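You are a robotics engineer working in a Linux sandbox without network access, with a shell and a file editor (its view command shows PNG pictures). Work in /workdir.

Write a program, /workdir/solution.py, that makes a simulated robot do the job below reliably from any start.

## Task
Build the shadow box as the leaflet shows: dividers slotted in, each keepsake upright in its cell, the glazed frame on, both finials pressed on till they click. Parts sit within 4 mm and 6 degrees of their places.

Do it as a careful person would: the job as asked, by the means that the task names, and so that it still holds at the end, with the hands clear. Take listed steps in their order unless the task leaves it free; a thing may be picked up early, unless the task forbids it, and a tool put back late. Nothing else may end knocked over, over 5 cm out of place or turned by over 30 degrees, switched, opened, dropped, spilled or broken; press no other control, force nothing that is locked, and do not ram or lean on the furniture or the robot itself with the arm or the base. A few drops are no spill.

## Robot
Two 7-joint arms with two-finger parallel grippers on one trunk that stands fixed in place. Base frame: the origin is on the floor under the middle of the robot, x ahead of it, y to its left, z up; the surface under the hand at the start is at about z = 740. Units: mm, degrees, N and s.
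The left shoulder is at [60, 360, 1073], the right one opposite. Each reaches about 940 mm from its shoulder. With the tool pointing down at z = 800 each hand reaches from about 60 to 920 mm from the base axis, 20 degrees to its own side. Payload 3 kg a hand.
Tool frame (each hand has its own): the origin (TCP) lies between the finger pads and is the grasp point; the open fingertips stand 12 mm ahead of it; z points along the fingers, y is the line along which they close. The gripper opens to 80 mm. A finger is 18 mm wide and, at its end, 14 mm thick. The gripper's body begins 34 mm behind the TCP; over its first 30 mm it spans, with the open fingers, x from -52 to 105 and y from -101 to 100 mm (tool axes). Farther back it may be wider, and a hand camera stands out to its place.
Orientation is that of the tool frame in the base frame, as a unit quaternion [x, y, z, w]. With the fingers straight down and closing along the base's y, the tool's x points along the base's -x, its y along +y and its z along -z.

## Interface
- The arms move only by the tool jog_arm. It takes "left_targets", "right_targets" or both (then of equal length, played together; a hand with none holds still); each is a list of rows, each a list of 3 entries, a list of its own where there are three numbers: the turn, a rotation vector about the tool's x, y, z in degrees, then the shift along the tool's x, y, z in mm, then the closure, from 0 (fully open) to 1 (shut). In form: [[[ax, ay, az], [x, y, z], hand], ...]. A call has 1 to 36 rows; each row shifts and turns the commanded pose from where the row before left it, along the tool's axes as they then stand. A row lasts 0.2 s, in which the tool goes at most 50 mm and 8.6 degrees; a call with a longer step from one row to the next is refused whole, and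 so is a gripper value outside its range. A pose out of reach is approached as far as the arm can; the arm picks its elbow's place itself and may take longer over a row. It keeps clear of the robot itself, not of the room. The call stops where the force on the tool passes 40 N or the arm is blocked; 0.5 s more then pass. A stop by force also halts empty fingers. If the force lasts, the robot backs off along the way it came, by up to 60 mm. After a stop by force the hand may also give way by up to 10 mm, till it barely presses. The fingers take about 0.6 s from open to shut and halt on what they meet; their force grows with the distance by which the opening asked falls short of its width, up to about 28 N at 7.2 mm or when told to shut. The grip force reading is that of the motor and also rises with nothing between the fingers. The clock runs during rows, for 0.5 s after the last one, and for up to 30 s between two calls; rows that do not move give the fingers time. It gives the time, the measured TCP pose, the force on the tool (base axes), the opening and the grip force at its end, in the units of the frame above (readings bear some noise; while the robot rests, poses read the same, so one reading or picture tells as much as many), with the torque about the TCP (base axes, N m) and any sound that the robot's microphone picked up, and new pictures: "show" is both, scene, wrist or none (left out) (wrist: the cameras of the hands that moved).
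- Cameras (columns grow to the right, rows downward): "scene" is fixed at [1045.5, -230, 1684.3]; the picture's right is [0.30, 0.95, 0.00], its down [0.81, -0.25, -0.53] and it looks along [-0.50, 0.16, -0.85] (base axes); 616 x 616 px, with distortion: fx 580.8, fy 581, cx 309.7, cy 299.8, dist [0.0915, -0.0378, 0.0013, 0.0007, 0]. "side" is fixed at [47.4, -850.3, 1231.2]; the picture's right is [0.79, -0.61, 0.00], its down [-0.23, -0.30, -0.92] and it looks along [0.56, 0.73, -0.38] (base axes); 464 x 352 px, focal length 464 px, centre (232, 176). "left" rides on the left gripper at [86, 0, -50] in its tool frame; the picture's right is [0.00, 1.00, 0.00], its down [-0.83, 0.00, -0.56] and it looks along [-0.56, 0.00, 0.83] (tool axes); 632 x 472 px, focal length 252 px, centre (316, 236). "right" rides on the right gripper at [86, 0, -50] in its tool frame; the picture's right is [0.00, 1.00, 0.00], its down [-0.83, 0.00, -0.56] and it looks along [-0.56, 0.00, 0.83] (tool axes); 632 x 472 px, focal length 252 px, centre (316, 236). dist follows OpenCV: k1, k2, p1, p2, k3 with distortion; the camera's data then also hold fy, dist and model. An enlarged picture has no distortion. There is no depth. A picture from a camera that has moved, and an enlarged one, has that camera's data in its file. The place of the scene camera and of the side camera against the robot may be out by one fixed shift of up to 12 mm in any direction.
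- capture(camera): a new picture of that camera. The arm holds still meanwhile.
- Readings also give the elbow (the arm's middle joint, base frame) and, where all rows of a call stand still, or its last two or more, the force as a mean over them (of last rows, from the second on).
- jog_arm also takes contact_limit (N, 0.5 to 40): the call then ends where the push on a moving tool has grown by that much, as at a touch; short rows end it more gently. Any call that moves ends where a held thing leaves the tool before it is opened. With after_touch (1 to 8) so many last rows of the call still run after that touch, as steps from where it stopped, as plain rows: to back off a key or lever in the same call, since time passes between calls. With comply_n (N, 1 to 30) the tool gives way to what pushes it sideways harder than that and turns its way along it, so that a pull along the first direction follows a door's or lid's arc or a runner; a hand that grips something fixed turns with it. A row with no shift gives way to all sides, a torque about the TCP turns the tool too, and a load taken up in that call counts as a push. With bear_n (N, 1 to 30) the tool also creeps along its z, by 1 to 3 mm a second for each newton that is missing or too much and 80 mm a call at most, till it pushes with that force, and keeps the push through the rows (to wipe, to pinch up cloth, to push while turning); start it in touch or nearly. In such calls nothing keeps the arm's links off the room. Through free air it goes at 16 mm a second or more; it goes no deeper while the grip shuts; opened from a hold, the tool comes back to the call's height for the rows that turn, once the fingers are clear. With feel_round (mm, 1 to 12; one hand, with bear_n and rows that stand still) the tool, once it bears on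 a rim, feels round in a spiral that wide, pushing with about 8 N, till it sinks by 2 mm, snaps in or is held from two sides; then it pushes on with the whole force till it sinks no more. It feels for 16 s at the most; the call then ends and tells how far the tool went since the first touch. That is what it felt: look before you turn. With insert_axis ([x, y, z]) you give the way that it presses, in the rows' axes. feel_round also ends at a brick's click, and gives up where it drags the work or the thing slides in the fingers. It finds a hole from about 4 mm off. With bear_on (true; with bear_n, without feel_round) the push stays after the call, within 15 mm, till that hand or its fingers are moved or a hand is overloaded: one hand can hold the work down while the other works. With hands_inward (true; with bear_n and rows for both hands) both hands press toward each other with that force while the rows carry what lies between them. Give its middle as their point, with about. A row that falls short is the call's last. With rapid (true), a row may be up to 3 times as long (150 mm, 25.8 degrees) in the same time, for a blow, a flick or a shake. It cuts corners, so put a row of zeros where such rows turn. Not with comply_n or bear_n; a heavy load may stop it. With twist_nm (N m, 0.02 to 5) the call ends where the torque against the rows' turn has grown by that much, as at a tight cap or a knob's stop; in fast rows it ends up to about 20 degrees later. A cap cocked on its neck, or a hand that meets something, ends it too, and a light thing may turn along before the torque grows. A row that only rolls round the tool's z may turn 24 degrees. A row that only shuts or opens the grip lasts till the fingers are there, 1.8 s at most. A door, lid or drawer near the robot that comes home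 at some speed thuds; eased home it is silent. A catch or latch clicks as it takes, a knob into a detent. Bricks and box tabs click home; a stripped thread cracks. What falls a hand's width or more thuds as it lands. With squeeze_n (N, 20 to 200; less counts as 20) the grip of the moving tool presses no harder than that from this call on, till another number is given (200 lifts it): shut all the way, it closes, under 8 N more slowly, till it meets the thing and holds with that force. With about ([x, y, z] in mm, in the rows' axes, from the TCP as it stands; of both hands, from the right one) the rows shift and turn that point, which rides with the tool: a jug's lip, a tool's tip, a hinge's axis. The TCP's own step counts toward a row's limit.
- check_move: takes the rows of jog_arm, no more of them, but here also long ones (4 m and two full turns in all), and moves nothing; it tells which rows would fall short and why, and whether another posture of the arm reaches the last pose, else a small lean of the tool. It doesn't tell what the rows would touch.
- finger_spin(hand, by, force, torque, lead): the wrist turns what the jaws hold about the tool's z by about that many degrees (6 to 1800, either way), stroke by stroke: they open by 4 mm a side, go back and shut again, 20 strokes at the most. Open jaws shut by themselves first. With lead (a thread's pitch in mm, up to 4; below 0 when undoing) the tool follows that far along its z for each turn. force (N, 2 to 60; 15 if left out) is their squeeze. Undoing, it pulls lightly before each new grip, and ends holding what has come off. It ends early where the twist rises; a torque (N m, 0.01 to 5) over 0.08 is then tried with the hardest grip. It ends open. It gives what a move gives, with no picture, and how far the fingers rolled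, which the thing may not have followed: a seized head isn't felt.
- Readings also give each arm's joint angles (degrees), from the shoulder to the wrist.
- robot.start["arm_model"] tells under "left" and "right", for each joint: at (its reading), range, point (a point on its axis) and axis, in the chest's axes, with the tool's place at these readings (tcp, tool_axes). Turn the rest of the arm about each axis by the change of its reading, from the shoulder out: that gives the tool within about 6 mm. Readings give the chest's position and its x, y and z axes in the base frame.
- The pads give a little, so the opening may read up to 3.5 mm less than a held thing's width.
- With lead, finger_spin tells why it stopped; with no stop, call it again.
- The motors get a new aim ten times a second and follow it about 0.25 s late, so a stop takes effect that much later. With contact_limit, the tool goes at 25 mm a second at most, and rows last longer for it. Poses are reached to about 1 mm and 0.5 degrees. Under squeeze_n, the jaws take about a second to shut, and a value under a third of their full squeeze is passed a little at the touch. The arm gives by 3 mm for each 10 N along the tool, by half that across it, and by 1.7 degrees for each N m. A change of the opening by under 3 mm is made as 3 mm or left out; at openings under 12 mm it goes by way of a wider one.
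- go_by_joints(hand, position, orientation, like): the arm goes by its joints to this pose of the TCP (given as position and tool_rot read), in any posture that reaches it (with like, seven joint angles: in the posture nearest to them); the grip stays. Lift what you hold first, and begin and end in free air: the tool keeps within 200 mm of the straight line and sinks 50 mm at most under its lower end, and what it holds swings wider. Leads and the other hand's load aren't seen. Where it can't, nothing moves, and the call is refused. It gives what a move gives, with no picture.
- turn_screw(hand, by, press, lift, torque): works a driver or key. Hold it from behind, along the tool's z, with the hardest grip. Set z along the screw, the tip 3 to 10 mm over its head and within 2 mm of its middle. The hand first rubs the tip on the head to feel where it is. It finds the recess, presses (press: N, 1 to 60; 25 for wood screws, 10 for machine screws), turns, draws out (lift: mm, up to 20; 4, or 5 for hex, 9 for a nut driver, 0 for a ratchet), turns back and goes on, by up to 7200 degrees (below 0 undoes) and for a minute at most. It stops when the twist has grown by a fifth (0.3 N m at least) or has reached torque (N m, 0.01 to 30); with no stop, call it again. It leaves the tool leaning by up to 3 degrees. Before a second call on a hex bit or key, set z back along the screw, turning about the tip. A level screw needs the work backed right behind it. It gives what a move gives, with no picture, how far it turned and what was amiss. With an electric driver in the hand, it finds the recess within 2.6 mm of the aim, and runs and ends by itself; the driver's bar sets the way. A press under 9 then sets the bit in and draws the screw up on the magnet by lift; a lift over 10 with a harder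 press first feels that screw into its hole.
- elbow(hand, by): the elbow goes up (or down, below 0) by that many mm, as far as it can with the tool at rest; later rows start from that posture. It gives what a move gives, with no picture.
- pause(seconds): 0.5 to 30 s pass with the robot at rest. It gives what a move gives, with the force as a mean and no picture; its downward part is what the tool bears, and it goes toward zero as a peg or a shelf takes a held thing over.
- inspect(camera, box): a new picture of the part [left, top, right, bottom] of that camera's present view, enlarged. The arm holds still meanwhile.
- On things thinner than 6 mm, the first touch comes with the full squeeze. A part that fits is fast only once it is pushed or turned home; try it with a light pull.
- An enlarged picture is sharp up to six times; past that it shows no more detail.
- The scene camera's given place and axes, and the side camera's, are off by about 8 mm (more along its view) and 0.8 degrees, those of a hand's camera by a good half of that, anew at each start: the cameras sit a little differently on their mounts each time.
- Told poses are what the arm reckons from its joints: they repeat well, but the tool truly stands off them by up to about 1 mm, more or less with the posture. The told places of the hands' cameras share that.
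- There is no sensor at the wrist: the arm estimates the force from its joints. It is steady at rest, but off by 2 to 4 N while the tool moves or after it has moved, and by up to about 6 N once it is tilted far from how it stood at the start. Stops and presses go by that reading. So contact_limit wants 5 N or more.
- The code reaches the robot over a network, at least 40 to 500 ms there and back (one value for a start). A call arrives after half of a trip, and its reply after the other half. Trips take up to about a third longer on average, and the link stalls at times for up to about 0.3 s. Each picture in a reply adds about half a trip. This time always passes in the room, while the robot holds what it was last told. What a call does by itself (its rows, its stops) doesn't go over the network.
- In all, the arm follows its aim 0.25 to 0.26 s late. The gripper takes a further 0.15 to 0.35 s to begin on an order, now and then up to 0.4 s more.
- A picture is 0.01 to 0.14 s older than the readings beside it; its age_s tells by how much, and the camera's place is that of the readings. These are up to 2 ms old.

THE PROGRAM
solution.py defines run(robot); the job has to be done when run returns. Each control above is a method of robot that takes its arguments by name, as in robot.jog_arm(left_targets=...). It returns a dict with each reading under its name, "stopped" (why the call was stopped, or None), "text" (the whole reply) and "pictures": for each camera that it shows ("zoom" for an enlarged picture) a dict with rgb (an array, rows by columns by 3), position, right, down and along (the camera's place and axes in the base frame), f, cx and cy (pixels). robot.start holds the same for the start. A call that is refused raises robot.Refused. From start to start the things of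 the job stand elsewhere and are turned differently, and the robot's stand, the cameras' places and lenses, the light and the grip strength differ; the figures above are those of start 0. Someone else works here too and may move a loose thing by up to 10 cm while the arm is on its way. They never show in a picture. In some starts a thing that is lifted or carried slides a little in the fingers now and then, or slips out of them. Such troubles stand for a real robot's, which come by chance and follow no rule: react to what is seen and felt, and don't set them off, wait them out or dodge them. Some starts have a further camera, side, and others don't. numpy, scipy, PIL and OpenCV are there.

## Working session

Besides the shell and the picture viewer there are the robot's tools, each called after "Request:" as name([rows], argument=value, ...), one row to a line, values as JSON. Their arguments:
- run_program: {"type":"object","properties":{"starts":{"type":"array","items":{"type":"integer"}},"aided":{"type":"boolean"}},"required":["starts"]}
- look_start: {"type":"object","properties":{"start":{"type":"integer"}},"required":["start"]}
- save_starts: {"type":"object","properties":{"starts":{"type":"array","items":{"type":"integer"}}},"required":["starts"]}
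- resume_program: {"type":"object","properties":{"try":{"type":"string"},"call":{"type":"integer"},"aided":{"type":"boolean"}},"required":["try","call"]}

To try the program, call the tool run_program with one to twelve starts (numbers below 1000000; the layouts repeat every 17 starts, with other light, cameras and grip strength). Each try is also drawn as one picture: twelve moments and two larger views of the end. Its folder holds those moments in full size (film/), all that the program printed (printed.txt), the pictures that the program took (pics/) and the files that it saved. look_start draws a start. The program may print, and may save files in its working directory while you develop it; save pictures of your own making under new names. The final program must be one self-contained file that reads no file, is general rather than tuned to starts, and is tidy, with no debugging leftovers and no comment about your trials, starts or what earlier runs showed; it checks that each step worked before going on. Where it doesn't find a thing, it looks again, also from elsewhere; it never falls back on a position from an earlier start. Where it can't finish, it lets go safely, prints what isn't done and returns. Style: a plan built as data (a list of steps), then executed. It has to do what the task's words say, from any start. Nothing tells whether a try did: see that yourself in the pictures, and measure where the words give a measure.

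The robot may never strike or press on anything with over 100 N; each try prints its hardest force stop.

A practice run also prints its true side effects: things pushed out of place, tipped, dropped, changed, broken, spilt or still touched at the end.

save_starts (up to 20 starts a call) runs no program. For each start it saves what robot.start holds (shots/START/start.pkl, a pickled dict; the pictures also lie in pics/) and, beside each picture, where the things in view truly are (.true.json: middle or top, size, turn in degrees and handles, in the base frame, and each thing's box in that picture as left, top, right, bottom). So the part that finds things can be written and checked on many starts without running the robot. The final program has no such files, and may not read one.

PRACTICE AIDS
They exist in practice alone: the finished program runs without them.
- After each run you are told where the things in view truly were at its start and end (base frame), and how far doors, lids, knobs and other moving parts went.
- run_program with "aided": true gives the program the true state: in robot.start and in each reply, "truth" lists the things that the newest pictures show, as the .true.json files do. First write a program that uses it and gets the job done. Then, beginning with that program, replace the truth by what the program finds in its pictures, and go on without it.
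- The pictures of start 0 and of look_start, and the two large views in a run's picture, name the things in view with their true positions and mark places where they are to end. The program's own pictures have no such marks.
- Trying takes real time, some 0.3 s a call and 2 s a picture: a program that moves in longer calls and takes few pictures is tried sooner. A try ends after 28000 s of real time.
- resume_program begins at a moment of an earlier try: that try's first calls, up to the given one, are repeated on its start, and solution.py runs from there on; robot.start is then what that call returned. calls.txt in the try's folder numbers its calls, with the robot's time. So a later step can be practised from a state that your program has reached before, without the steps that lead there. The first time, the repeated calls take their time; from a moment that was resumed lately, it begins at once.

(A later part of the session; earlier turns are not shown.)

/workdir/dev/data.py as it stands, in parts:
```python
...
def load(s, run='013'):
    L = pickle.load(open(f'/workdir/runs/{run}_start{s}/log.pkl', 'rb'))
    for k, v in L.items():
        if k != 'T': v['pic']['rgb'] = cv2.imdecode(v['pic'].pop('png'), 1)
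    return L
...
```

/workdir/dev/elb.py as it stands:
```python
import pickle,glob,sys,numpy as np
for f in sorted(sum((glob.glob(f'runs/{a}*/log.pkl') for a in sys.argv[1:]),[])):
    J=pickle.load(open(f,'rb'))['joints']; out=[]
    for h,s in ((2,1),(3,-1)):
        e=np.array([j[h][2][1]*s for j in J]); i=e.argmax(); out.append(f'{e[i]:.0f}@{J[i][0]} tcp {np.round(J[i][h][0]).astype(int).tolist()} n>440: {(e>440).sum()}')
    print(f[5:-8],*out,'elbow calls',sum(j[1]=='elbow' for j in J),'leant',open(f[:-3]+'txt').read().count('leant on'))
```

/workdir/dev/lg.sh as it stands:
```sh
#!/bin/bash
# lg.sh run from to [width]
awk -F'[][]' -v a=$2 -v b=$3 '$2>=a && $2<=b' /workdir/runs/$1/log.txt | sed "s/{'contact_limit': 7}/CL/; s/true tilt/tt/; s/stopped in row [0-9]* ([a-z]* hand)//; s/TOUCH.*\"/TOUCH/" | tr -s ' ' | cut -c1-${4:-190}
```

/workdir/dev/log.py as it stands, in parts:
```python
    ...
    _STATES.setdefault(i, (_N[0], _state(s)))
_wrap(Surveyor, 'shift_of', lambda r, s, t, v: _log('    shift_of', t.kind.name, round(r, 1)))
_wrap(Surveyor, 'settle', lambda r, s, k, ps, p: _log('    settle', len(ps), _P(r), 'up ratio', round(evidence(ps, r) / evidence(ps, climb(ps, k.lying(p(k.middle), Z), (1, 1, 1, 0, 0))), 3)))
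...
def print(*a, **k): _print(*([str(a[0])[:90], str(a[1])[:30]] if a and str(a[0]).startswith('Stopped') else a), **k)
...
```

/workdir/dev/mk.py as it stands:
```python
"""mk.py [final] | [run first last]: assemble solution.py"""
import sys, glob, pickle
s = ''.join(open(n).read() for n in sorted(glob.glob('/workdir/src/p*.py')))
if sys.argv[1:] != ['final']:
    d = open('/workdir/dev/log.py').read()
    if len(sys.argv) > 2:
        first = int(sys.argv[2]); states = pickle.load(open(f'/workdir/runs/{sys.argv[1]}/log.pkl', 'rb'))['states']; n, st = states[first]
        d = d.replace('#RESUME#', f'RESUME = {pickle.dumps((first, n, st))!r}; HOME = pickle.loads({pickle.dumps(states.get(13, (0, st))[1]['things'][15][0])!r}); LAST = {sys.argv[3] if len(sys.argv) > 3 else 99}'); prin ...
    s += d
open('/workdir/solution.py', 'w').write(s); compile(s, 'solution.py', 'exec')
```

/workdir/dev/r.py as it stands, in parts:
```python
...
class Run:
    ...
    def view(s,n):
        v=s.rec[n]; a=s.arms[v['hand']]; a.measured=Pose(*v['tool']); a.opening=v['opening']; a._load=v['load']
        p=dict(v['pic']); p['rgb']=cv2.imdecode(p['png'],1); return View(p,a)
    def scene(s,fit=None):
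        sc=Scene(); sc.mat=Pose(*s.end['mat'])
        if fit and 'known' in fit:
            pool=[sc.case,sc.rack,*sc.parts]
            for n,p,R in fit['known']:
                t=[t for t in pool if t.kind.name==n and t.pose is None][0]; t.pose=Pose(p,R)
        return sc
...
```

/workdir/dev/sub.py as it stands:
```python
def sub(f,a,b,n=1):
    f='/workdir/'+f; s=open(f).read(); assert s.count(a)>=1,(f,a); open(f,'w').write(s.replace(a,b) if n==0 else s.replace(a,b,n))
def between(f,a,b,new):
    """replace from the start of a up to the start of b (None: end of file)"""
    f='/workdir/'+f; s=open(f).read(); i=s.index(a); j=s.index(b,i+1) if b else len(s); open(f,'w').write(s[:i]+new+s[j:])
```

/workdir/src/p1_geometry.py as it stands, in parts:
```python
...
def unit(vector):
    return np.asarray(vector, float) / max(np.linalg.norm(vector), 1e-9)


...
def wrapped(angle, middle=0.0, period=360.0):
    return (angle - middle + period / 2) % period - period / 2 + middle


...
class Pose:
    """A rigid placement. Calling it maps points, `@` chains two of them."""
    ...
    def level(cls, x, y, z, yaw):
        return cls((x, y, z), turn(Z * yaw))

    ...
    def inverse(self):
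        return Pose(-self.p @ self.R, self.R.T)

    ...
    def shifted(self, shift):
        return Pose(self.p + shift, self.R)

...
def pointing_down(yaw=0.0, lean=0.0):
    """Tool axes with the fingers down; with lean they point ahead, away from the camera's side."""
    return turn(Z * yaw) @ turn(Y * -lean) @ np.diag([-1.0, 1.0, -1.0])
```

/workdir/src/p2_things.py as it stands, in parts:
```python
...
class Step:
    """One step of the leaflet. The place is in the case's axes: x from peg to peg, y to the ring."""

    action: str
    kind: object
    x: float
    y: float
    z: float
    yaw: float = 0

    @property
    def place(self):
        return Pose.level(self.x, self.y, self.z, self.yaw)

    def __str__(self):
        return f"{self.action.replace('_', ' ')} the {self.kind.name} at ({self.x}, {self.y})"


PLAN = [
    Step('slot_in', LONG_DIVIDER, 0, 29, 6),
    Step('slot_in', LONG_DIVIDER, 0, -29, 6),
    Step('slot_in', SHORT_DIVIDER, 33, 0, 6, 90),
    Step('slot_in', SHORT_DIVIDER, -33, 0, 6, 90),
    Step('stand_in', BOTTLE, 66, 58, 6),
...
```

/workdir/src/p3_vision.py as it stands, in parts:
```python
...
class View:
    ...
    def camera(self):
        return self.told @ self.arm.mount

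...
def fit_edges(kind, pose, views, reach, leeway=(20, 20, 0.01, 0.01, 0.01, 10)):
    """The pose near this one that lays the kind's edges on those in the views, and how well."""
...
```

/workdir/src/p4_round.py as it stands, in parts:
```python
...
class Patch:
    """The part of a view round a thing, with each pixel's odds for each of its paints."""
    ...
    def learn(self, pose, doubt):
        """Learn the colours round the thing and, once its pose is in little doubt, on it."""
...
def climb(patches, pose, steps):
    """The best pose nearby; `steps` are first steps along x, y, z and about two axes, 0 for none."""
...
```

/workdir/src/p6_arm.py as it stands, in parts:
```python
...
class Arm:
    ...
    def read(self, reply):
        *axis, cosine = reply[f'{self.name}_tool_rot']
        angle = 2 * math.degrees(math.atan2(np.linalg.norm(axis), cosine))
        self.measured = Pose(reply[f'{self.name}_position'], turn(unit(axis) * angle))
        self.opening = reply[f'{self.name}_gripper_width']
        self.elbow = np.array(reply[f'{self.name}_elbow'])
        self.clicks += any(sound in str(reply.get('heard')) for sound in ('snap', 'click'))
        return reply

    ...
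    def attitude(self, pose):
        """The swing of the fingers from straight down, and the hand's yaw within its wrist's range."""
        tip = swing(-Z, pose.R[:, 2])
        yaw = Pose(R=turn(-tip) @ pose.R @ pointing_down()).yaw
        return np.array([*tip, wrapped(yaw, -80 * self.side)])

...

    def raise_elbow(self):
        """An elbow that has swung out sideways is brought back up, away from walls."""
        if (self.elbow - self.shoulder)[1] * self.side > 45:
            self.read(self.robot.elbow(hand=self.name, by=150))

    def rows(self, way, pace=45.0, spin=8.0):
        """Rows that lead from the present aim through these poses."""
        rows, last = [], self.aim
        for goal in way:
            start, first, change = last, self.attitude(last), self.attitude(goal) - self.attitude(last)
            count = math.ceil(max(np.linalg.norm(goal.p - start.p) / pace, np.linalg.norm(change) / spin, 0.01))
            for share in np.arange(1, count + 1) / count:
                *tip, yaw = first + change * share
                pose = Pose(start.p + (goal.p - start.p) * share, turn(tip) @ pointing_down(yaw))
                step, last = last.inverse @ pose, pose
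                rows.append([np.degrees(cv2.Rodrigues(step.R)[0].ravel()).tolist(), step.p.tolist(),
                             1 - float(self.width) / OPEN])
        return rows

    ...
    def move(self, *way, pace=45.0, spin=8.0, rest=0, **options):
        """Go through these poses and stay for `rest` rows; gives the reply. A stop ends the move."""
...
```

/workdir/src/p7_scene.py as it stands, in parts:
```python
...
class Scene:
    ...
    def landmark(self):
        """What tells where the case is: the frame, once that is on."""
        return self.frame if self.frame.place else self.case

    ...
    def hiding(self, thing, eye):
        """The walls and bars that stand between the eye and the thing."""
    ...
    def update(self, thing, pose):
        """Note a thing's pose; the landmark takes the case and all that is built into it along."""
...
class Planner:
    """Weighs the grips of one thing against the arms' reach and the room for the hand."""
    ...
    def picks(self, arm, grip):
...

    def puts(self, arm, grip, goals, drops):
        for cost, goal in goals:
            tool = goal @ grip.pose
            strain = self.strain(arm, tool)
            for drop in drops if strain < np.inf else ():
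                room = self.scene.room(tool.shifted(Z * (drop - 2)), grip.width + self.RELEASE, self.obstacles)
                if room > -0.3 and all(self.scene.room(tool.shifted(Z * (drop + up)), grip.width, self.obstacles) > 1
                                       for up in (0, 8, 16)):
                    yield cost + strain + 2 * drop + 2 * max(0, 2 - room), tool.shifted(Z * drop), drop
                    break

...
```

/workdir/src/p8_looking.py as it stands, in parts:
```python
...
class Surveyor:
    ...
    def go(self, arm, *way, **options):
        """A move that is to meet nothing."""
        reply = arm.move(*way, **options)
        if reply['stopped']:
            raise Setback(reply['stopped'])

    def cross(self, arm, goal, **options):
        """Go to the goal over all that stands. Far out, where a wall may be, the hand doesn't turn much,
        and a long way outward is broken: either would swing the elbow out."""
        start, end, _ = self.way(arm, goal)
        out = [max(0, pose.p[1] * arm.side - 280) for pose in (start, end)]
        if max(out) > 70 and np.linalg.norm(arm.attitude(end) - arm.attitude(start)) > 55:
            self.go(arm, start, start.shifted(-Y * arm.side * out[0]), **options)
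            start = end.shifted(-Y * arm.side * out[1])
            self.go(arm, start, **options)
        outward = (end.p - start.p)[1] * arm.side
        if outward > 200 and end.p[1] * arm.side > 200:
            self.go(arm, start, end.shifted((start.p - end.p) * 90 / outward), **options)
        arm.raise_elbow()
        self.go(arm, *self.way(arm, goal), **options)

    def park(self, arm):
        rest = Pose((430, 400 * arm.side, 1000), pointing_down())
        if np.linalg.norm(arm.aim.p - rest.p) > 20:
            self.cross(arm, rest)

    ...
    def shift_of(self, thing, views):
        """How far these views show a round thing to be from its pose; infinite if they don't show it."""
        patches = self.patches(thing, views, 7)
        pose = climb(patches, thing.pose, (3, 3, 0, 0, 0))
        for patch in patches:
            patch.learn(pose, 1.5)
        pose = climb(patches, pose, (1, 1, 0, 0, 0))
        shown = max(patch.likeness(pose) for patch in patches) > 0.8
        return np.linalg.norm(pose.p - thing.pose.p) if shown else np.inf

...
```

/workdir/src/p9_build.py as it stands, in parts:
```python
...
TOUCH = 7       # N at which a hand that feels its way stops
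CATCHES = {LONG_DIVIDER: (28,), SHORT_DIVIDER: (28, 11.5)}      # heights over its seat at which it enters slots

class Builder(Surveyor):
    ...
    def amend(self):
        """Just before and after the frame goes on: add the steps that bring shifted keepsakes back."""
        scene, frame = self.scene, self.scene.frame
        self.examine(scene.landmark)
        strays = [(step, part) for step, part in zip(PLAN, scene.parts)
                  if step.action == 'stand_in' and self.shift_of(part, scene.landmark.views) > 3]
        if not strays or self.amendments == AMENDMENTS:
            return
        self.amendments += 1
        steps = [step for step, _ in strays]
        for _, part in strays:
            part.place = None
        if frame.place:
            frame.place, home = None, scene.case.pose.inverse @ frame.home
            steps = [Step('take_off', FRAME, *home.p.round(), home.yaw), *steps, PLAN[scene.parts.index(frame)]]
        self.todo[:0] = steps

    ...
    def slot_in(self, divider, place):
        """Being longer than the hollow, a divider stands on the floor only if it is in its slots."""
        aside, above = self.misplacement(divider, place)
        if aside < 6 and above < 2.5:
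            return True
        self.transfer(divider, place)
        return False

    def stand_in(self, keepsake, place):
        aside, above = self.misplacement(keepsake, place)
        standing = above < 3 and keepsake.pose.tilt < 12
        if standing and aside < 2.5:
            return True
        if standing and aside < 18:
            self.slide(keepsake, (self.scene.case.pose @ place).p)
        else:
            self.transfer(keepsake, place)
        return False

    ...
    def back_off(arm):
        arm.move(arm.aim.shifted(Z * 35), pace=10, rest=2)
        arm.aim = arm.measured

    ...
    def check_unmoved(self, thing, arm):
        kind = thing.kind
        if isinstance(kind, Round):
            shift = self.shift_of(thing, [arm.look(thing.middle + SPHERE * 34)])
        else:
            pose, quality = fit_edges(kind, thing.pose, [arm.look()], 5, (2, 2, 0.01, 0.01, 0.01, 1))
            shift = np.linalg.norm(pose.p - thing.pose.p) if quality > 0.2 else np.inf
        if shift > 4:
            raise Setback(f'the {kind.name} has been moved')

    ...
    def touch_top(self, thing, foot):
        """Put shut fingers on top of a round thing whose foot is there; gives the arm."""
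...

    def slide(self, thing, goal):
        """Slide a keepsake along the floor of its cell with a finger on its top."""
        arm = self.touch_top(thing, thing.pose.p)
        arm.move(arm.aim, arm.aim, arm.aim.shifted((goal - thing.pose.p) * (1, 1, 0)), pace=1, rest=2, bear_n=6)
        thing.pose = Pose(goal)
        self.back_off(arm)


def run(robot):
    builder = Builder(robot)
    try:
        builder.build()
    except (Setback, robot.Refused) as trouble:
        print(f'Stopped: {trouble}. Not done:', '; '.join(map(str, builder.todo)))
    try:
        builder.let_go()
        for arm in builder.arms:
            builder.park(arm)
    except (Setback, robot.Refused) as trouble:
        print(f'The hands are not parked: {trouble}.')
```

```bash
cd /workdir; python - <<'E'
import pickle,numpy as np
for r,a,b,h in (('025_start137',528,548,2),('025_start147',400,414,3)):
    L=pickle.load(open(f'runs/{r}/log.pkl','rb'))
    for j in L['joints']:
        if a<=j[0]<=b : print(j[0],j[1][:3],*[np.round(j[h][i]).astype(int).tolist() for i in (0,2,3)])
    print()
E
```

```text
530 jog [558, 75, 931] [302, 458, 1270] [140, -47, -107, 115, -36, 59, 96]
532 elb [558, 74, 931] [252, 360, 1337] [162, -25, -133, 117, -4, 51, 75]
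533 jog [662, -29, 930] [385, 370, 1106] [164, -84, -90, 75, -69, 88, 104]
536 jog [587, 138, 867] [330, 540, 1111] [132, -82, -94, 116, -84, 83, 67]
538 elb [587, 138, 867] [307, 472, 1255] [139, -49, -112, 118, -58, 56, 59]
539 jog [622, 64, 887] [356, 402, 1204] [157, -59, -115, 92, -44, 77, 52]
541 jog [586, -11, 868] [351, 374, 1221] [163, -56, -117, 102, -56, 61, 67]
544 jog [402, 190, 861] [199, 514, 1325] [109, -36, -93, 154, -61, 42, 69]
546 elb [401, 190, 861] [142, 368, 1389] [98, -7, -76, 159, -18, 24, 39]
547 jog [436, 115, 881] [128, 226, 1363] [92, 17, -60, 136, 29, 52, 9]

400 jog [598, 17, 783] [379, -376, 1141] [164, -71, -116, 96, -72, 63, 71]
401 jog [598, 17, 818] [374, -382, 1158] [162, -68, -114, 97, -70, 65, 71]
403 jog [576, 26, 930] [366, -370, 1186] [163, -66, -104, 88, -50, 84, 64]
405 jog [576, -123, 931] [328, -486, 1211] [139, -62, -99, 107, -51, 83, 57]
409 jog [478, -309, 979] [131, -634, 1236] [88, -63, -75, 143, -62, 77, 52]
410 elb [478, -309, 979] [81, -463, 1382] [61, -23, -55, 148, -25, 50, 26]
411 jog [431, -399, 1002] [-5, -518, 1352] [46, -39, -51, 153, -35, 59, 21]
413 jog [431, -399, 1003] [-5, -518, 1352] [45, -39, -51, 153, -35, 59, 21]
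```

```bash
cd /workdir; cat > /tmp/ed.py <<'E'
import sys; sys.path.insert(0,'dev')
from sub import *
A='src/p6_arm.py'; S='src/p7_scene.py'; L='src/p8_looking.py'; B='src/p9_build.py'
sub(A,"""        self.elbow = np.array(reply[f'{self.name}_elbow'])
""","""        self.elbow, self.joints = np.array(reply[f'{self.name}_elbow']), reply[f'{self.name}_joint angles']
""")
between(A,"    def raise_elbow(","    def rows(",'''    def raise_elbow(self):
        """An elbow that has swung sideways is brought back up before it winds up the shoulder or nears a wall."""
        if abs(self.joints[2]) > 35 or (self.elbow - self.shoulder)[1] * self.side > 45:
            self.read(self.robot.elbow(hand=self.name, by=250))

''')
between(L,"    def cross(","    def park(",'''    def cross(self, arm, goal, **options):
        """Go to the goal over all that stands. Far out, where a wall may be, the hand doesn't turn much,
        and a long way outward is broken: either would swing the elbow out."""
        start, end, _ = self.way(arm, goal)
        out = [max(0, pose.p[1] * arm.side - 280) for pose in (start, end)]
        stops = []
        if max(out) > 70 and np.linalg.norm(arm.attitude(end) - arm.attitude(start)) > 55:
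            stops = [pose.shifted(-Y * arm.side * far) for pose, far in zip((start, end), out)]
        elif (outward := (end.p - start.p)[1] * arm.side) > 200 and end.p[1] * arm.side > 200:
            stops = [end.shifted((start.p - end.p) * 90 / outward)]
        for stop in (*stops, goal):
            arm.raise_elbow()
            self.go(arm, *self.way(arm, stop), **options)

''')
sub(L,"Pose((430, 400 * arm.side, 1000), pointing_down())","Pose((590, 410 * arm.side, 950), pointing_down())")
sub(S,"    def puts(self",'''    def can_pick(self, arms):
        return any(pick for arm in arms for pick in self.picks(arm, self.thing.kind.grips[0]))

    def puts(self''')
sub(B,"        if standing and aside < 18:","        if standing and aside < 18 and not Planner(self.scene, keepsake).can_pick(self.arms):")
between(B,"    def slide(","def run(",'''    def slide(self, thing, goal):
        """Slide a keepsake along the floor of its cell with a finger on its top."""
        arm = self.touch_top(thing, thing.pose.p)
        way = (goal - thing.pose.p) * (1, 1, 0)
        arm.move(arm.aim, arm.aim, arm.aim.shifted(way + unit(way) * GIVE), pace=1, rest=2, bear_n=6)
        thing.pose = Pose(goal)
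        self.back_off(arm)


''')
sub(B,"CATCHES =","GIVE = 2.2      # by how much arm and pads yield before a thing slides\nCATCHES =")
E
python /tmp/ed.py; cat > dev/t_ref.py <<'E'
exec(open('dev/r.py').read())
for name in ['032_start150','031_start150','025_start137','020_start131','025_start140','025_start136','025_start139']:
    R=Run(name); seen=set()
    for f in R.fits:
        if f['kind']!='glazed frame' or len(f['views'])<2 or abs(f['end'][0][2]-782)>0.05 or f['views'][0] in seen or len(seen)>=3: continue
        seen.add(f['views'][0]); views=[R.view(n) for n in f['views']]
        sc=R.scene(); case=Pose(*R.end['things'][0][0]); fr=Pose(*f['end']); fr=Pose.level(*fr.p,wrapped(fr.yaw,case.yaw,180))
        for t,st in zip(sc.parts[:14],PLAN): t.place=st.place
        sc.update(sc.frame,fr); o=[]
        for d in sc.parts[:4]:
            p,q=fit_edges(d.kind,d.pose,views,3,(0.01,2,0.01,0.01,0.01,0.01)); o.append(f'{d.pose.inverse(p.p)[1]:.1f}({q:.2f})')
        offs=[]
        for th in sc.parts[4:13]:
            ps=[Patch(v,th.kind,th.pose,7,sc.hiding(th,v.camera.p)) for v in views]
            pose=climb(ps,th.pose,(3,3,0,0,0))
            for p in ps: p.learn(pose,1.5)
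            pose=climb(ps,pose,(1,1,0,0,0)); offs.append((sc.case.pose.inverse(pose.p)-th.place.p)[:2])
        print(name,f['views'],'long(y)',o[:2],'short(-x)',o[2:],'median',np.median(offs,0),'bottle',offs[0],'knob',offs[7])
E
python dev/t_ref.py
```

```text
032_start150 [1040, 1042] long(y) ['1.6(0.34)', '0.7(0.41)'] short(-x) ['-0.5(0.38)', '-0.5(0.38)'] median [-0.6  1.3] bottle [0.6 3.4] knob [0.1 3.2]
032_start150 [1045, 1047] long(y) ['1.6(0.35)', '0.7(0.41)'] short(-x) ['-0.5(0.38)', '-0.5(0.37)'] median [-0.6  1.3] bottle [0.5 3.5] knob [0.1 3.1]
032_start150 [1050, 1052] long(y) ['1.6(0.37)', '0.7(0.46)'] short(-x) ['-0.5(0.38)', '-0.5(0.38)'] median [-0.6  1.3] bottle [0.5 3.4] knob [0.2 3.1]
031_start150 [945, 947] long(y) ['1.5(0.31)', '0.8(0.47)'] short(-x) ['-0.7(0.38)', '-0.8(0.37)'] median [-0.9  1. ] bottle [1.  1.2] knob [-0.4  0.5]
031_start150 [950, 952] long(y) ['1.5(0.34)', '0.7(0.45)'] short(-x) ['-0.7(0.33)', '-0.7(0.38)'] median [-0.7  1. ] bottle [1.  1.3] knob [-0.4  0.5]
025_start137 [699, 701] long(y) ['1.7(0.33)', '1.1(0.32)'] short(-x) ['-0.5(0.38)', '0.9(0.41)'] median [0.9 1.1] bottle [0.8 1.9] knob [0.2 0.9]
025_start137 [712, 714] long(y) ['1.8(0.35)', '1.0(0.26)'] short(-x) ['-0.5(0.36)', '0.9(0.43)'] median [1. 1.] bottle [0.8 1.6] knob [0.2 0.9]
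025_start137 [731, 733] long(y) ['1.9(0.37)', '1.3(0.32)'] short(-x) ['-0.3(0.33)', '0.8(0.35)'] median [1. 1.] bottle [0.9 1.8] knob [0.2 0.9]
020_start131 [698, 700] long(y) ['1.0(0.17)', '0.8(0.33)'] short(-x) ['-0.9(0.35)', '-0.3(0.42)'] median [1.  1.6] bottle [1.4 1.9] knob [0.9 1.1]
020_start131 [711, 713] long(y) ['0.2(0.28)', '0.7(0.45)'] short(-x) ['-0.9(0.36)', '-0.3(0.39)'] median [1.  1.2] bottle [1.2 1.6] knob [0.8 1. ]
020_start131 [734, 736] long(y) ['-0.7(0.24)', '-0.3(0.27)'] short(-x) ['0.8(0.31)', '1.4(0.35)'] median [-1.2 -1.3] bottle [-1.4 -1.3] knob [-1.6 -1.2]
025_start140 [704, 706] long(y) ['-0.6(0.18)', '-0.5(0.22)'] short(-x) ['-1.0(0.36)', '-0.5(0.33)'] median [ 0.3 -0.5] bottle [ 1.1 -0.4] knob [-0.1 -0.7]
025_start140 [717, 719] long(y) ['-0.6(0.22)', '-0.6(0.29)'] short(-x) ['-1.1(0.36)', '-0.9(0.35)'] median [ 0.3 -0.7] bottle [ 1.1 -0.3] knob [-0.  -0.8]
025_start140 [740, 742] long(y) ['-0.7(0.28)', '-0.5(0.24)'] short(-x) ['-1.0(0.38)', '-0.8(0.34)'] median [ 0.2 -0.3] bottle [ 1.1 -0.2] knob [-0.1 -0.5]
025_start136 [738, 740] long(y) ['1.3(0.29)', '0.9(0.39)'] short(-x) ['-1.1(0.35)', '0.1(0.41)'] median [0.7 1. ] bottle [ 1.2 -0.2] knob [0.7 1.2]
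025_start136 [751, 753] long(y) ['1.5(0.30)', '0.7(0.44)'] short(-x) ['-1.2(0.35)', '-0.0(0.39)'] median [0.9 0.8] bottle [ 1.3 -0.1] knob [0.9 1.4]
025_start136 [773, 775] long(y) ['1.5(0.31)', '0.8(0.42)'] short(-x) ['-1.2(0.34)', '0.1(0.39)'] median [0.6 0.9] bottle [ 1.4 -0.2] knob [0.6 1.3]
025_start139 [656, 658] long(y) ['-0.8(0.29)', '-0.5(0.36)'] short(-x) ['-0.4(0.47)', '0.7(0.39)'] median [-0.1  0.1] bottle [-0.1  0.1] knob [ 0.4 -0.3]
025_start139 [669, 671] long(y) ['-0.8(0.34)', '-0.5(0.35)'] short(-x) ['-0.4(0.49)', '0.8(0.38)'] median [-0.   0.1] bottle [0.1 0.1] knob [ 0.6 -0.4]
025_start139 [699, 701] long(y) ['-0.8(0.31)', '-0.5(0.35)'] short(-x) ['-0.4(0.56)', '0.8(0.43)'] median [0.  0.1] bottle [-0.   0.1] knob [ 0.4 -0.4]
```

```bash
cd /workdir; cat > /tmp/ed.py <<'E'
import sys; sys.path.insert(0,'dev')
from sub import *
A='src/p6_arm.py'; S='src/p7_scene.py'; L='src/p8_looking.py'; B='src/p9_build.py'
sub(L,'''"""How far these views show a round thing to be from its pose; infinite if they don't show it."""''','''"""The shift of a round thing from its pose in these views; a long one if they don't show it."""''')
sub(L,"        return np.linalg.norm(pose.p - thing.pose.p) if shown else np.inf","        return pose.p - thing.pose.p if shown else 50 * Z")
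sub(B,"""            shift = np.linalg.norm(pose.p - thing.pose.p) if quality > 0.2 else np.inf
        if shift > 4:""","""            shift = pose.p - thing.pose.p if quality > 0.2 else np.inf
        if np.linalg.norm(shift) > 4:""")
sub(B,"""        strays = [(step, part) for step, part in zip(PLAN, scene.parts)
                  if step.action == 'stand_in' and self.shift_of(part, scene.landmark.views) > 3]
""","""        cells = [(step, part) for step, part in zip(PLAN, scene.parts) if step.action == 'stand_in']
        shifts = np.array([self.shift_of(part, scene.landmark.views) for _, part in cells])
        if frame.place:     # a small shift of them all is the frame's play on its pegs
            shifts -= np.clip(np.median(shifts, 0), -1.2, 1.2)
        strays = [cell for cell, shift in zip(cells, shifts) if np.linalg.norm(shift) > 3]
""")
sub('dev/log.py',"t.kind.name, round(r, 1)))","t.kind.name, r[:2] if r[2] < 9 else 'UNSEEN'))")
E
python /tmp/ed.py; python dev/mk.py 025_start150 14; printf '\ndef HOOK(s): s.amend()\n' >> solution.py
```

```text
resume at call 672
```

Request:
resume_program(try="025_start150", call=672, aided=true)

```text
start 150: the program ran to its end; ended at 2053 s after 504 calls; force stops 0; side effects: none; picture: runs/033_start150/film.png
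truly, at the start (base frame, mm): shadow box case middle [499.0, 0.0, 774.0], turned -90.0 degrees; long teal divider middle [494.0, 270.0, 766.0], turned -90.0 degrees; short yellow divider middle [562.0, 270.0, 766.0], turned -90.0 degrees; long teal divider middle [528.0, 270.0, 766.0], turned -90.0 degrees; short yellow divider middle [596.0, 270.0, 766.0], turned -90.0 degrees; red cotton reel middle [275.0, 45.0, 757.0], turned -97.0 degrees; white watch face middle [297.0, 174.0, 753.0], turned -135.0 degrees; tiny green ink bottle middle [345.0, 394.0, 760.0], turned -46.0 degrees; orange toadstool middle [573.0, 144.0, 761.0], turned -66.0 degrees; pink cast rose middle [289.0, -57.0, 757.0], turned -141.0 degrees; blue thimble middle [365.0, 66.0, 759.0], turned 123.0 degrees; gold cog middle [350.0, 256.0, 754.0], turned -130.0 degrees; purple china knob middle [423.0, 236.0, 759.0], turned -9.0 degrees; small brown nest middle [361.0, 177.0, 760.0], turned 180.0 degrees; glazed gold frame middle [510.0, -275.0, 754.0], turned -90.0 degrees; black finial middle [373.0, -228.0, 756.0], turned 16.0 degrees
truly, at the end (base frame, mm): shadow box case middle [497.0, 1.0, 774.0], turned -90.0 degrees; long teal divider middle [458.0, 1.0, 767.0], turned -90.0 degrees; short yellow divider middle [487.0, -32.0, 767.0], turned 0.0 degrees; long teal divider middle [516.0, 1.0, 767.0], turned -90.0 degrees; short yellow divider middle [487.0, 34.0, 767.0], turned 0.0 degrees; red cotton reel middle [547.0, 69.0, 766.0], turned -100.0 degrees; white watch face middle [545.0, 1.0, 759.0], turned -136.0 degrees; tiny green ink bottle middle [545.0, -64.0, 766.0], turned -45.0 degrees; orange toadstool middle [487.0, 67.0, 767.0], turned -66.0 degrees; pink cast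 rose middle [488.0, 1.0, 763.0], turned -105.0 degrees; blue thimble middle [488.0, -63.0, 765.0], turned 159.0 degrees; gold cog middle [429.0, 67.0, 760.0], turned -130.0 degrees; purple china knob middle [429.0, 2.0, 765.0], turned -46.0 degrees; small brown nest middle [429.0, -63.0, 766.0], turned 180.0 degrees; glazed gold frame middle [487.0, 1.0, 788.0], turned -90.0 degrees; black finial middle [373.0, -228.0, 756.0], turned 16.0 degrees
lf.examine(thing, 40 * (setbacks % 3))
    ~~~~~~~~~~~~^^^^^^^^^^^^^^^^^^^^^^^^^^^^
  File "solution.py", line 1690, in new
    r = old(*a, **k)
  File "solution.py", line 1215, in examine
    if last and self.look_closely(thing, first_yaw):
                ~~~~~~~~~~~~~~~~~^^^^^^^^^^^^^^^^^^
  File "solution.py", line 1237, in look_closely
    stances = ROUND_STANCES + SIDE_STANCES * (kind is FINIAL and thing.middle[2] < MAT_Z + 40)
                              ~~~~~~~~~~~~~^~~~~~~~~~~~~~~~~~~~~~~~~~~~~~~~~~~~~~~~~~~~~~~~~~~
TypeError: can't multiply sequence by non-int of type 'numpy.bool'

841s cpu 41s n 1173 729:slide; 757:slide; 783:slide; 807:slide; 834:slide; LEANT; 871:stopped in row 9 (left hand): arm was bl; 899:fingers met something on their way to in; 926:fingers met something on their way to in; 949:fingers met something on their way to in; 974:fingers met something on their way to in; 1001:fingers met something on their wa
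```

```bash
cd /workdir; dev/lg.sh 033_start150 0 9999 150 | grep -E 'STEP|SLIDE|transfer|misplac|SETB|Error|bear_n|settle' | sed 's/jog \(left\|right\) {.bear_n.: 6}//; s/ in the case//; s/shift_of//; s/misplacement/mis/; s/stand in the//; s/w 0.0//; s/^\[[0-9]*\]//; s/grip.*//' | tr '\n' ' ' | tr -s ' ' | cut -c1-5000; python dev/elb.py 033
```

```text
 STEP 13 take off the glazed frame at (275.0, 21.0) transfer right cost 5.7 open 30.6 drop 0 STEP 5 watch face at (0, 58) mis [5.6 0.8] SLIDE watch face [-1.6 -5.4 0.8] [545.3, 2.2, 777.2] F [1.5, 4.1, 6.1] [] mis [0.4 0.8] STEP 6 cotton reel at (-66, 58) mis [5.1 0.2] SLIDE cotton reel [-2.1 -4.6 0.2] [544.4, 66.5, 791.2] F [1.8, 2.4, 7.3] [] mis [4.4 0.3] SLIDE cotton reel [-2. -3.9 0.3] [546.5, 66.4, 791.5] F [2.5, 2.8, 7.8] [] mis [3.5 0.1] SLIDE cotton reel [-1.4 -3.2 0.1] [545.3, 65.7, 791.5] F [2.0, 2.7, 5.9] [] mis [3.6 0.1] SLIDE cotton reel [-1.7 -3.2 0.1] [545.3, 64.7, 791.6] F [2.3, 2.0, 6.5] [] mis [2.4 0.1] STEP 4 ink bottle at (66, 58) SETBACK : the arm was blocked (forearm on something outside); the commanded pose is now the measured one mis [4.7 0.1] transfer right cost 11.1 open 23.5 drop 0 SETBACK the fingers met something on their way to the ink bottle mis [4.6 0. ] transfer right cost 10.9 open 23.5 drop 0 SETBACK the fingers met something on their way to the ink bottle mis [4.3 0.1] transfer right cost 10.2 open 23.5 drop 0 SETBACK the fingers met something on their way to the ink bottle mis [4.6 0.3] transfer right cost 10.9 open 23.5 drop 0 SETBACK the fingers met something on their way to the ink bottle mis [4.7 0.2] transfer right cost 11.1 open 23.5 drop 0 SETBACK the fingers met something on their way to the ink bottle mis [4.2 0. ] transfer right cost 10.0 open 23.5 drop 0 mis [1. 0.] STEP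 6 cotton reel at (-66, 58) mis [2.7 0.1] SLIDE cotton reel [-1.2 -2.4 -0.1] [545.3, 65.9, 791.5] F [1.5, 2.6, 6.8] ['hardest press of base, trunk or arm so far: 38 N'] mis [2.6 0. ] SLIDE cotton reel [-1.5 -2.2 -0. ] [546.1, 66.6, 791.3] F [1.7, 2.9, 7.4] ['hardest press of base, trunk or arm so far: 38 N'] mis [1.8 0.1] STEP 13 lay on the glazed frame at (0, 0) SETBACK : the arm was blocked (forearm on something outside); the commanded pose is now the measured one mis [275.8 34. ] transfer right cost 3.6 open 30.6 drop 0 mis [1. 0.] STEP 14 press on the finial at (103, 0) 
033_start150 575@1123 tcp [560, 185, 941] n>440: 11 373@787 tcp [590, -410, 950] n>440: 0 elbow calls 52 leant 2
```

```bash
cd /workdir; python - <<'E'
import pickle,numpy as np
L=pickle.load(open(f'runs/033_start150/log.pkl','rb'))
for a,b in ((848,876),(1112,1128)):
    for j in L['joints']:
        if a<=j[0]<=b : print(j[0],j[1][:3],*[np.round(j[2][i]).astype(int).tolist() for i in (0,2,3)])
    print()
E
dev/lg.sh 033_start150 878 900 200 | grep -v -E 'edges|elbow' | sed 's/hardest.*N.//'
```

```text
848 elb [460, 79, 930] [187, 367, 1374] [138, -14, -107, 136, 2, 43, 75]
849 jog [566, -27, 930] [317, 361, 1274] [164, -43, -121, 104, -26, 56, 95]
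852 elb [565, -27, 930] [317, 361, 1274] [164, -43, -121, 104, -26, 56, 95]
853 jog [546, 142, 867] [273, 436, 1309] [142, -35, -118, 128, -47, 44, 56]
855 elb [546, 142, 866] [252, 381, 1336] [156, -25, -133, 130, -31, 37, 45]
856 jog [581, 67, 887] [327, 392, 1258] [158, -47, -122, 103, -34, 67, 49]
858 elb [581, 67, 887] [316, 370, 1275] [163, -41, -129, 104, -26, 64, 45]
859 jog [546, -8, 867] [326, 363, 1263] [164, -46, -122, 111, -50, 53, 68]
862 elb [546, -8, 867] [326, 363, 1263] [164, -46, -122, 111, -50, 53, 68]
863 jog [523, 77, 930] [299, 438, 1281] [144, -45, -106, 115, -36, 69, 56]
865 elb [523, 76, 930] [251, 359, 1338] [161, -25, -128, 117, -13, 61, 40]
866 jog [524, -70, 931] [380, 368, 1138] [164, -78, -92, 92, -63, 90, 75]
870 elb [524, -69, 930] [380, 368, 1138] [164, -77, -93, 92, -63, 90, 75]
871 jog [558, 178, 942] [296, 570, 1158] [123, -76, -86, 121, -71, 87, 63]
872 jog [558, 179, 942] [295, 570, 1157] [123, -76, -86, 121, -71, 87, 63]
873 jog [558, 179, 942] [295, 570, 1157] [123, -76, -86, 121, -71, 87, 63]
874 elb [558, 178, 942] [208, 385, 1363] [143, -17, -122, 126, -16, 50, 30]
875 jog [577, 320, 946] [174, 397, 1377] [126, -10, -122, 132, -12, 44, 13]
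876 elb [578, 320, 947] [173, 396, 1377] [126, -10, -121, 132, -12, 44, 13]

1112 elb [581, 67, 887] [315, 368, 1277] [164, -41, -130, 104, -26, 64, 45]
1113 jog [547, -7, 867] [327, 365, 1261] [164, -46, -122, 111, -50, 53, 68]
1116 elb [547, -7, 867] [327, 365, 1261] [164, -46, -122, 111, -50, 53, 68]
1117 jog [523, 77, 930] [300, 439, 1280] [143, -45, -106, 115, -37, 69, 55]
1119 elb [524, 77, 930] [254, 361, 1336] [160, -26, -128, 116, -14, 61, 40]
1120 jog [524, -70, 931] [384, 369, 1116] [164, -83, -88, 92, -68, 94, 77]
1122 elb [524, -70, 931] [384, 369, 1116] [164, -83, -88, 92, -68, 94, 77]
1123 jog [560, 185, 941] [300, 575, 1125] [123, -82, -84, 120, -76, 93, 64]
1124 jog [560, 184, 941] [300, 575, 1125] [123, -82, -84, 120, -76, 93, 64]
1125 jog [560, 184, 941] [300, 575, 1125] [123, -82, -84, 120, -76, 93, 64]
1126 elb [560, 185, 941] [195, 351, 1370] [163, -11, -143, 127, -6, 49, 23]
1127 jog [578, 321, 946] [174, 387, 1378] [133, -8, -129, 132, -9, 43, 11]
1128 elb [578, 320, 946] [174, 387, 1378] [133, -8, -129, 132, -9, 43, 11]

[879] jog right {} [520.9, 77.6, 929.7] F [-0.6, 0.2, 0.0] w 79.8 [']
[881] jog right {} [521.6, -72.2, 929.9] F [-0.1, -1.5, -0.5] w 79.8 [']
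[882] examined case [486.9 1.6 748. ] yaw -90.0 tilt 0.0 ERR [-0.6 0.6 0.5] tt 0 yaw -90.0
[884] jog right {} [495.5, -6.0, 866.1] F [-2.1, -0.5, -1.8] w 79.8 [']
[886] jog right {} [570.9, -41.0, 887.0] F [-0.9, -0.2, -0.4] w 79.8 [']
[888] jog right {} [593.3, -120.7, 866.4] F [0.5, 0.0, -1.9] w 79.8 [']
[889] round ink bottle [885, 887, 889] shift [-0.4 5.1 0.1] tilt 0 like [2.6 2.5 2.6] ERR [-0.8 1.3 0.6] tt 0 yaw -47.0
[889] examined ink bottle [545.2 -59.7 753.9] yaw 0.0 tilt 0.0 ERR [-0.8 1.3 0.4] tt 0 yaw -47.0
[889] misplacement [4.7 0.1]
[892] jog right {} [519.8, 77.9, 930.0] F [1.3, 0.3, -0.4] w 79.8 [']
[894] jog right {} [520.7, -72.5, 929.5] F [-2.0, 0.0, -0.3] w 79.8 [']
[895] transfer right cost 11.1 open 23.5 drop 0 grip [ 0. 0. 29.5] pick [545.2 -59.7 783.4] [0. 0. 0. 0.] put [544.8 -64.4 783.5] [-0. -0. 0. -0.]
[896] jog right {} [544.4, -58.0, 798.1] F [-1.7, 0.9, -1.3] w 23.8 [']
[897] jog right {} [545.1, -59.9, 799.0] F [-0.8, 1.8, -0.8] w 23.8 [']
[897] align [-0.1 -0.2 0.1] [0.11, -0.23, 0.0, 0.0] aim [0. 0. 0.]
[898] shift_of ink bottle [ 0.3 -0.3]
[899] jog right CL [545.5, -59.8, 793.4] F [-1.2, 0.8, 0.7] w 23.8 [', ": TOUCH]
[899] SETBACK the fingers met something on their way to the ink bottle
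[900] jog left {} [590.0, 409.8, 949.8] F [1.5, 0.3, 0.7] w 80.1 [']
```

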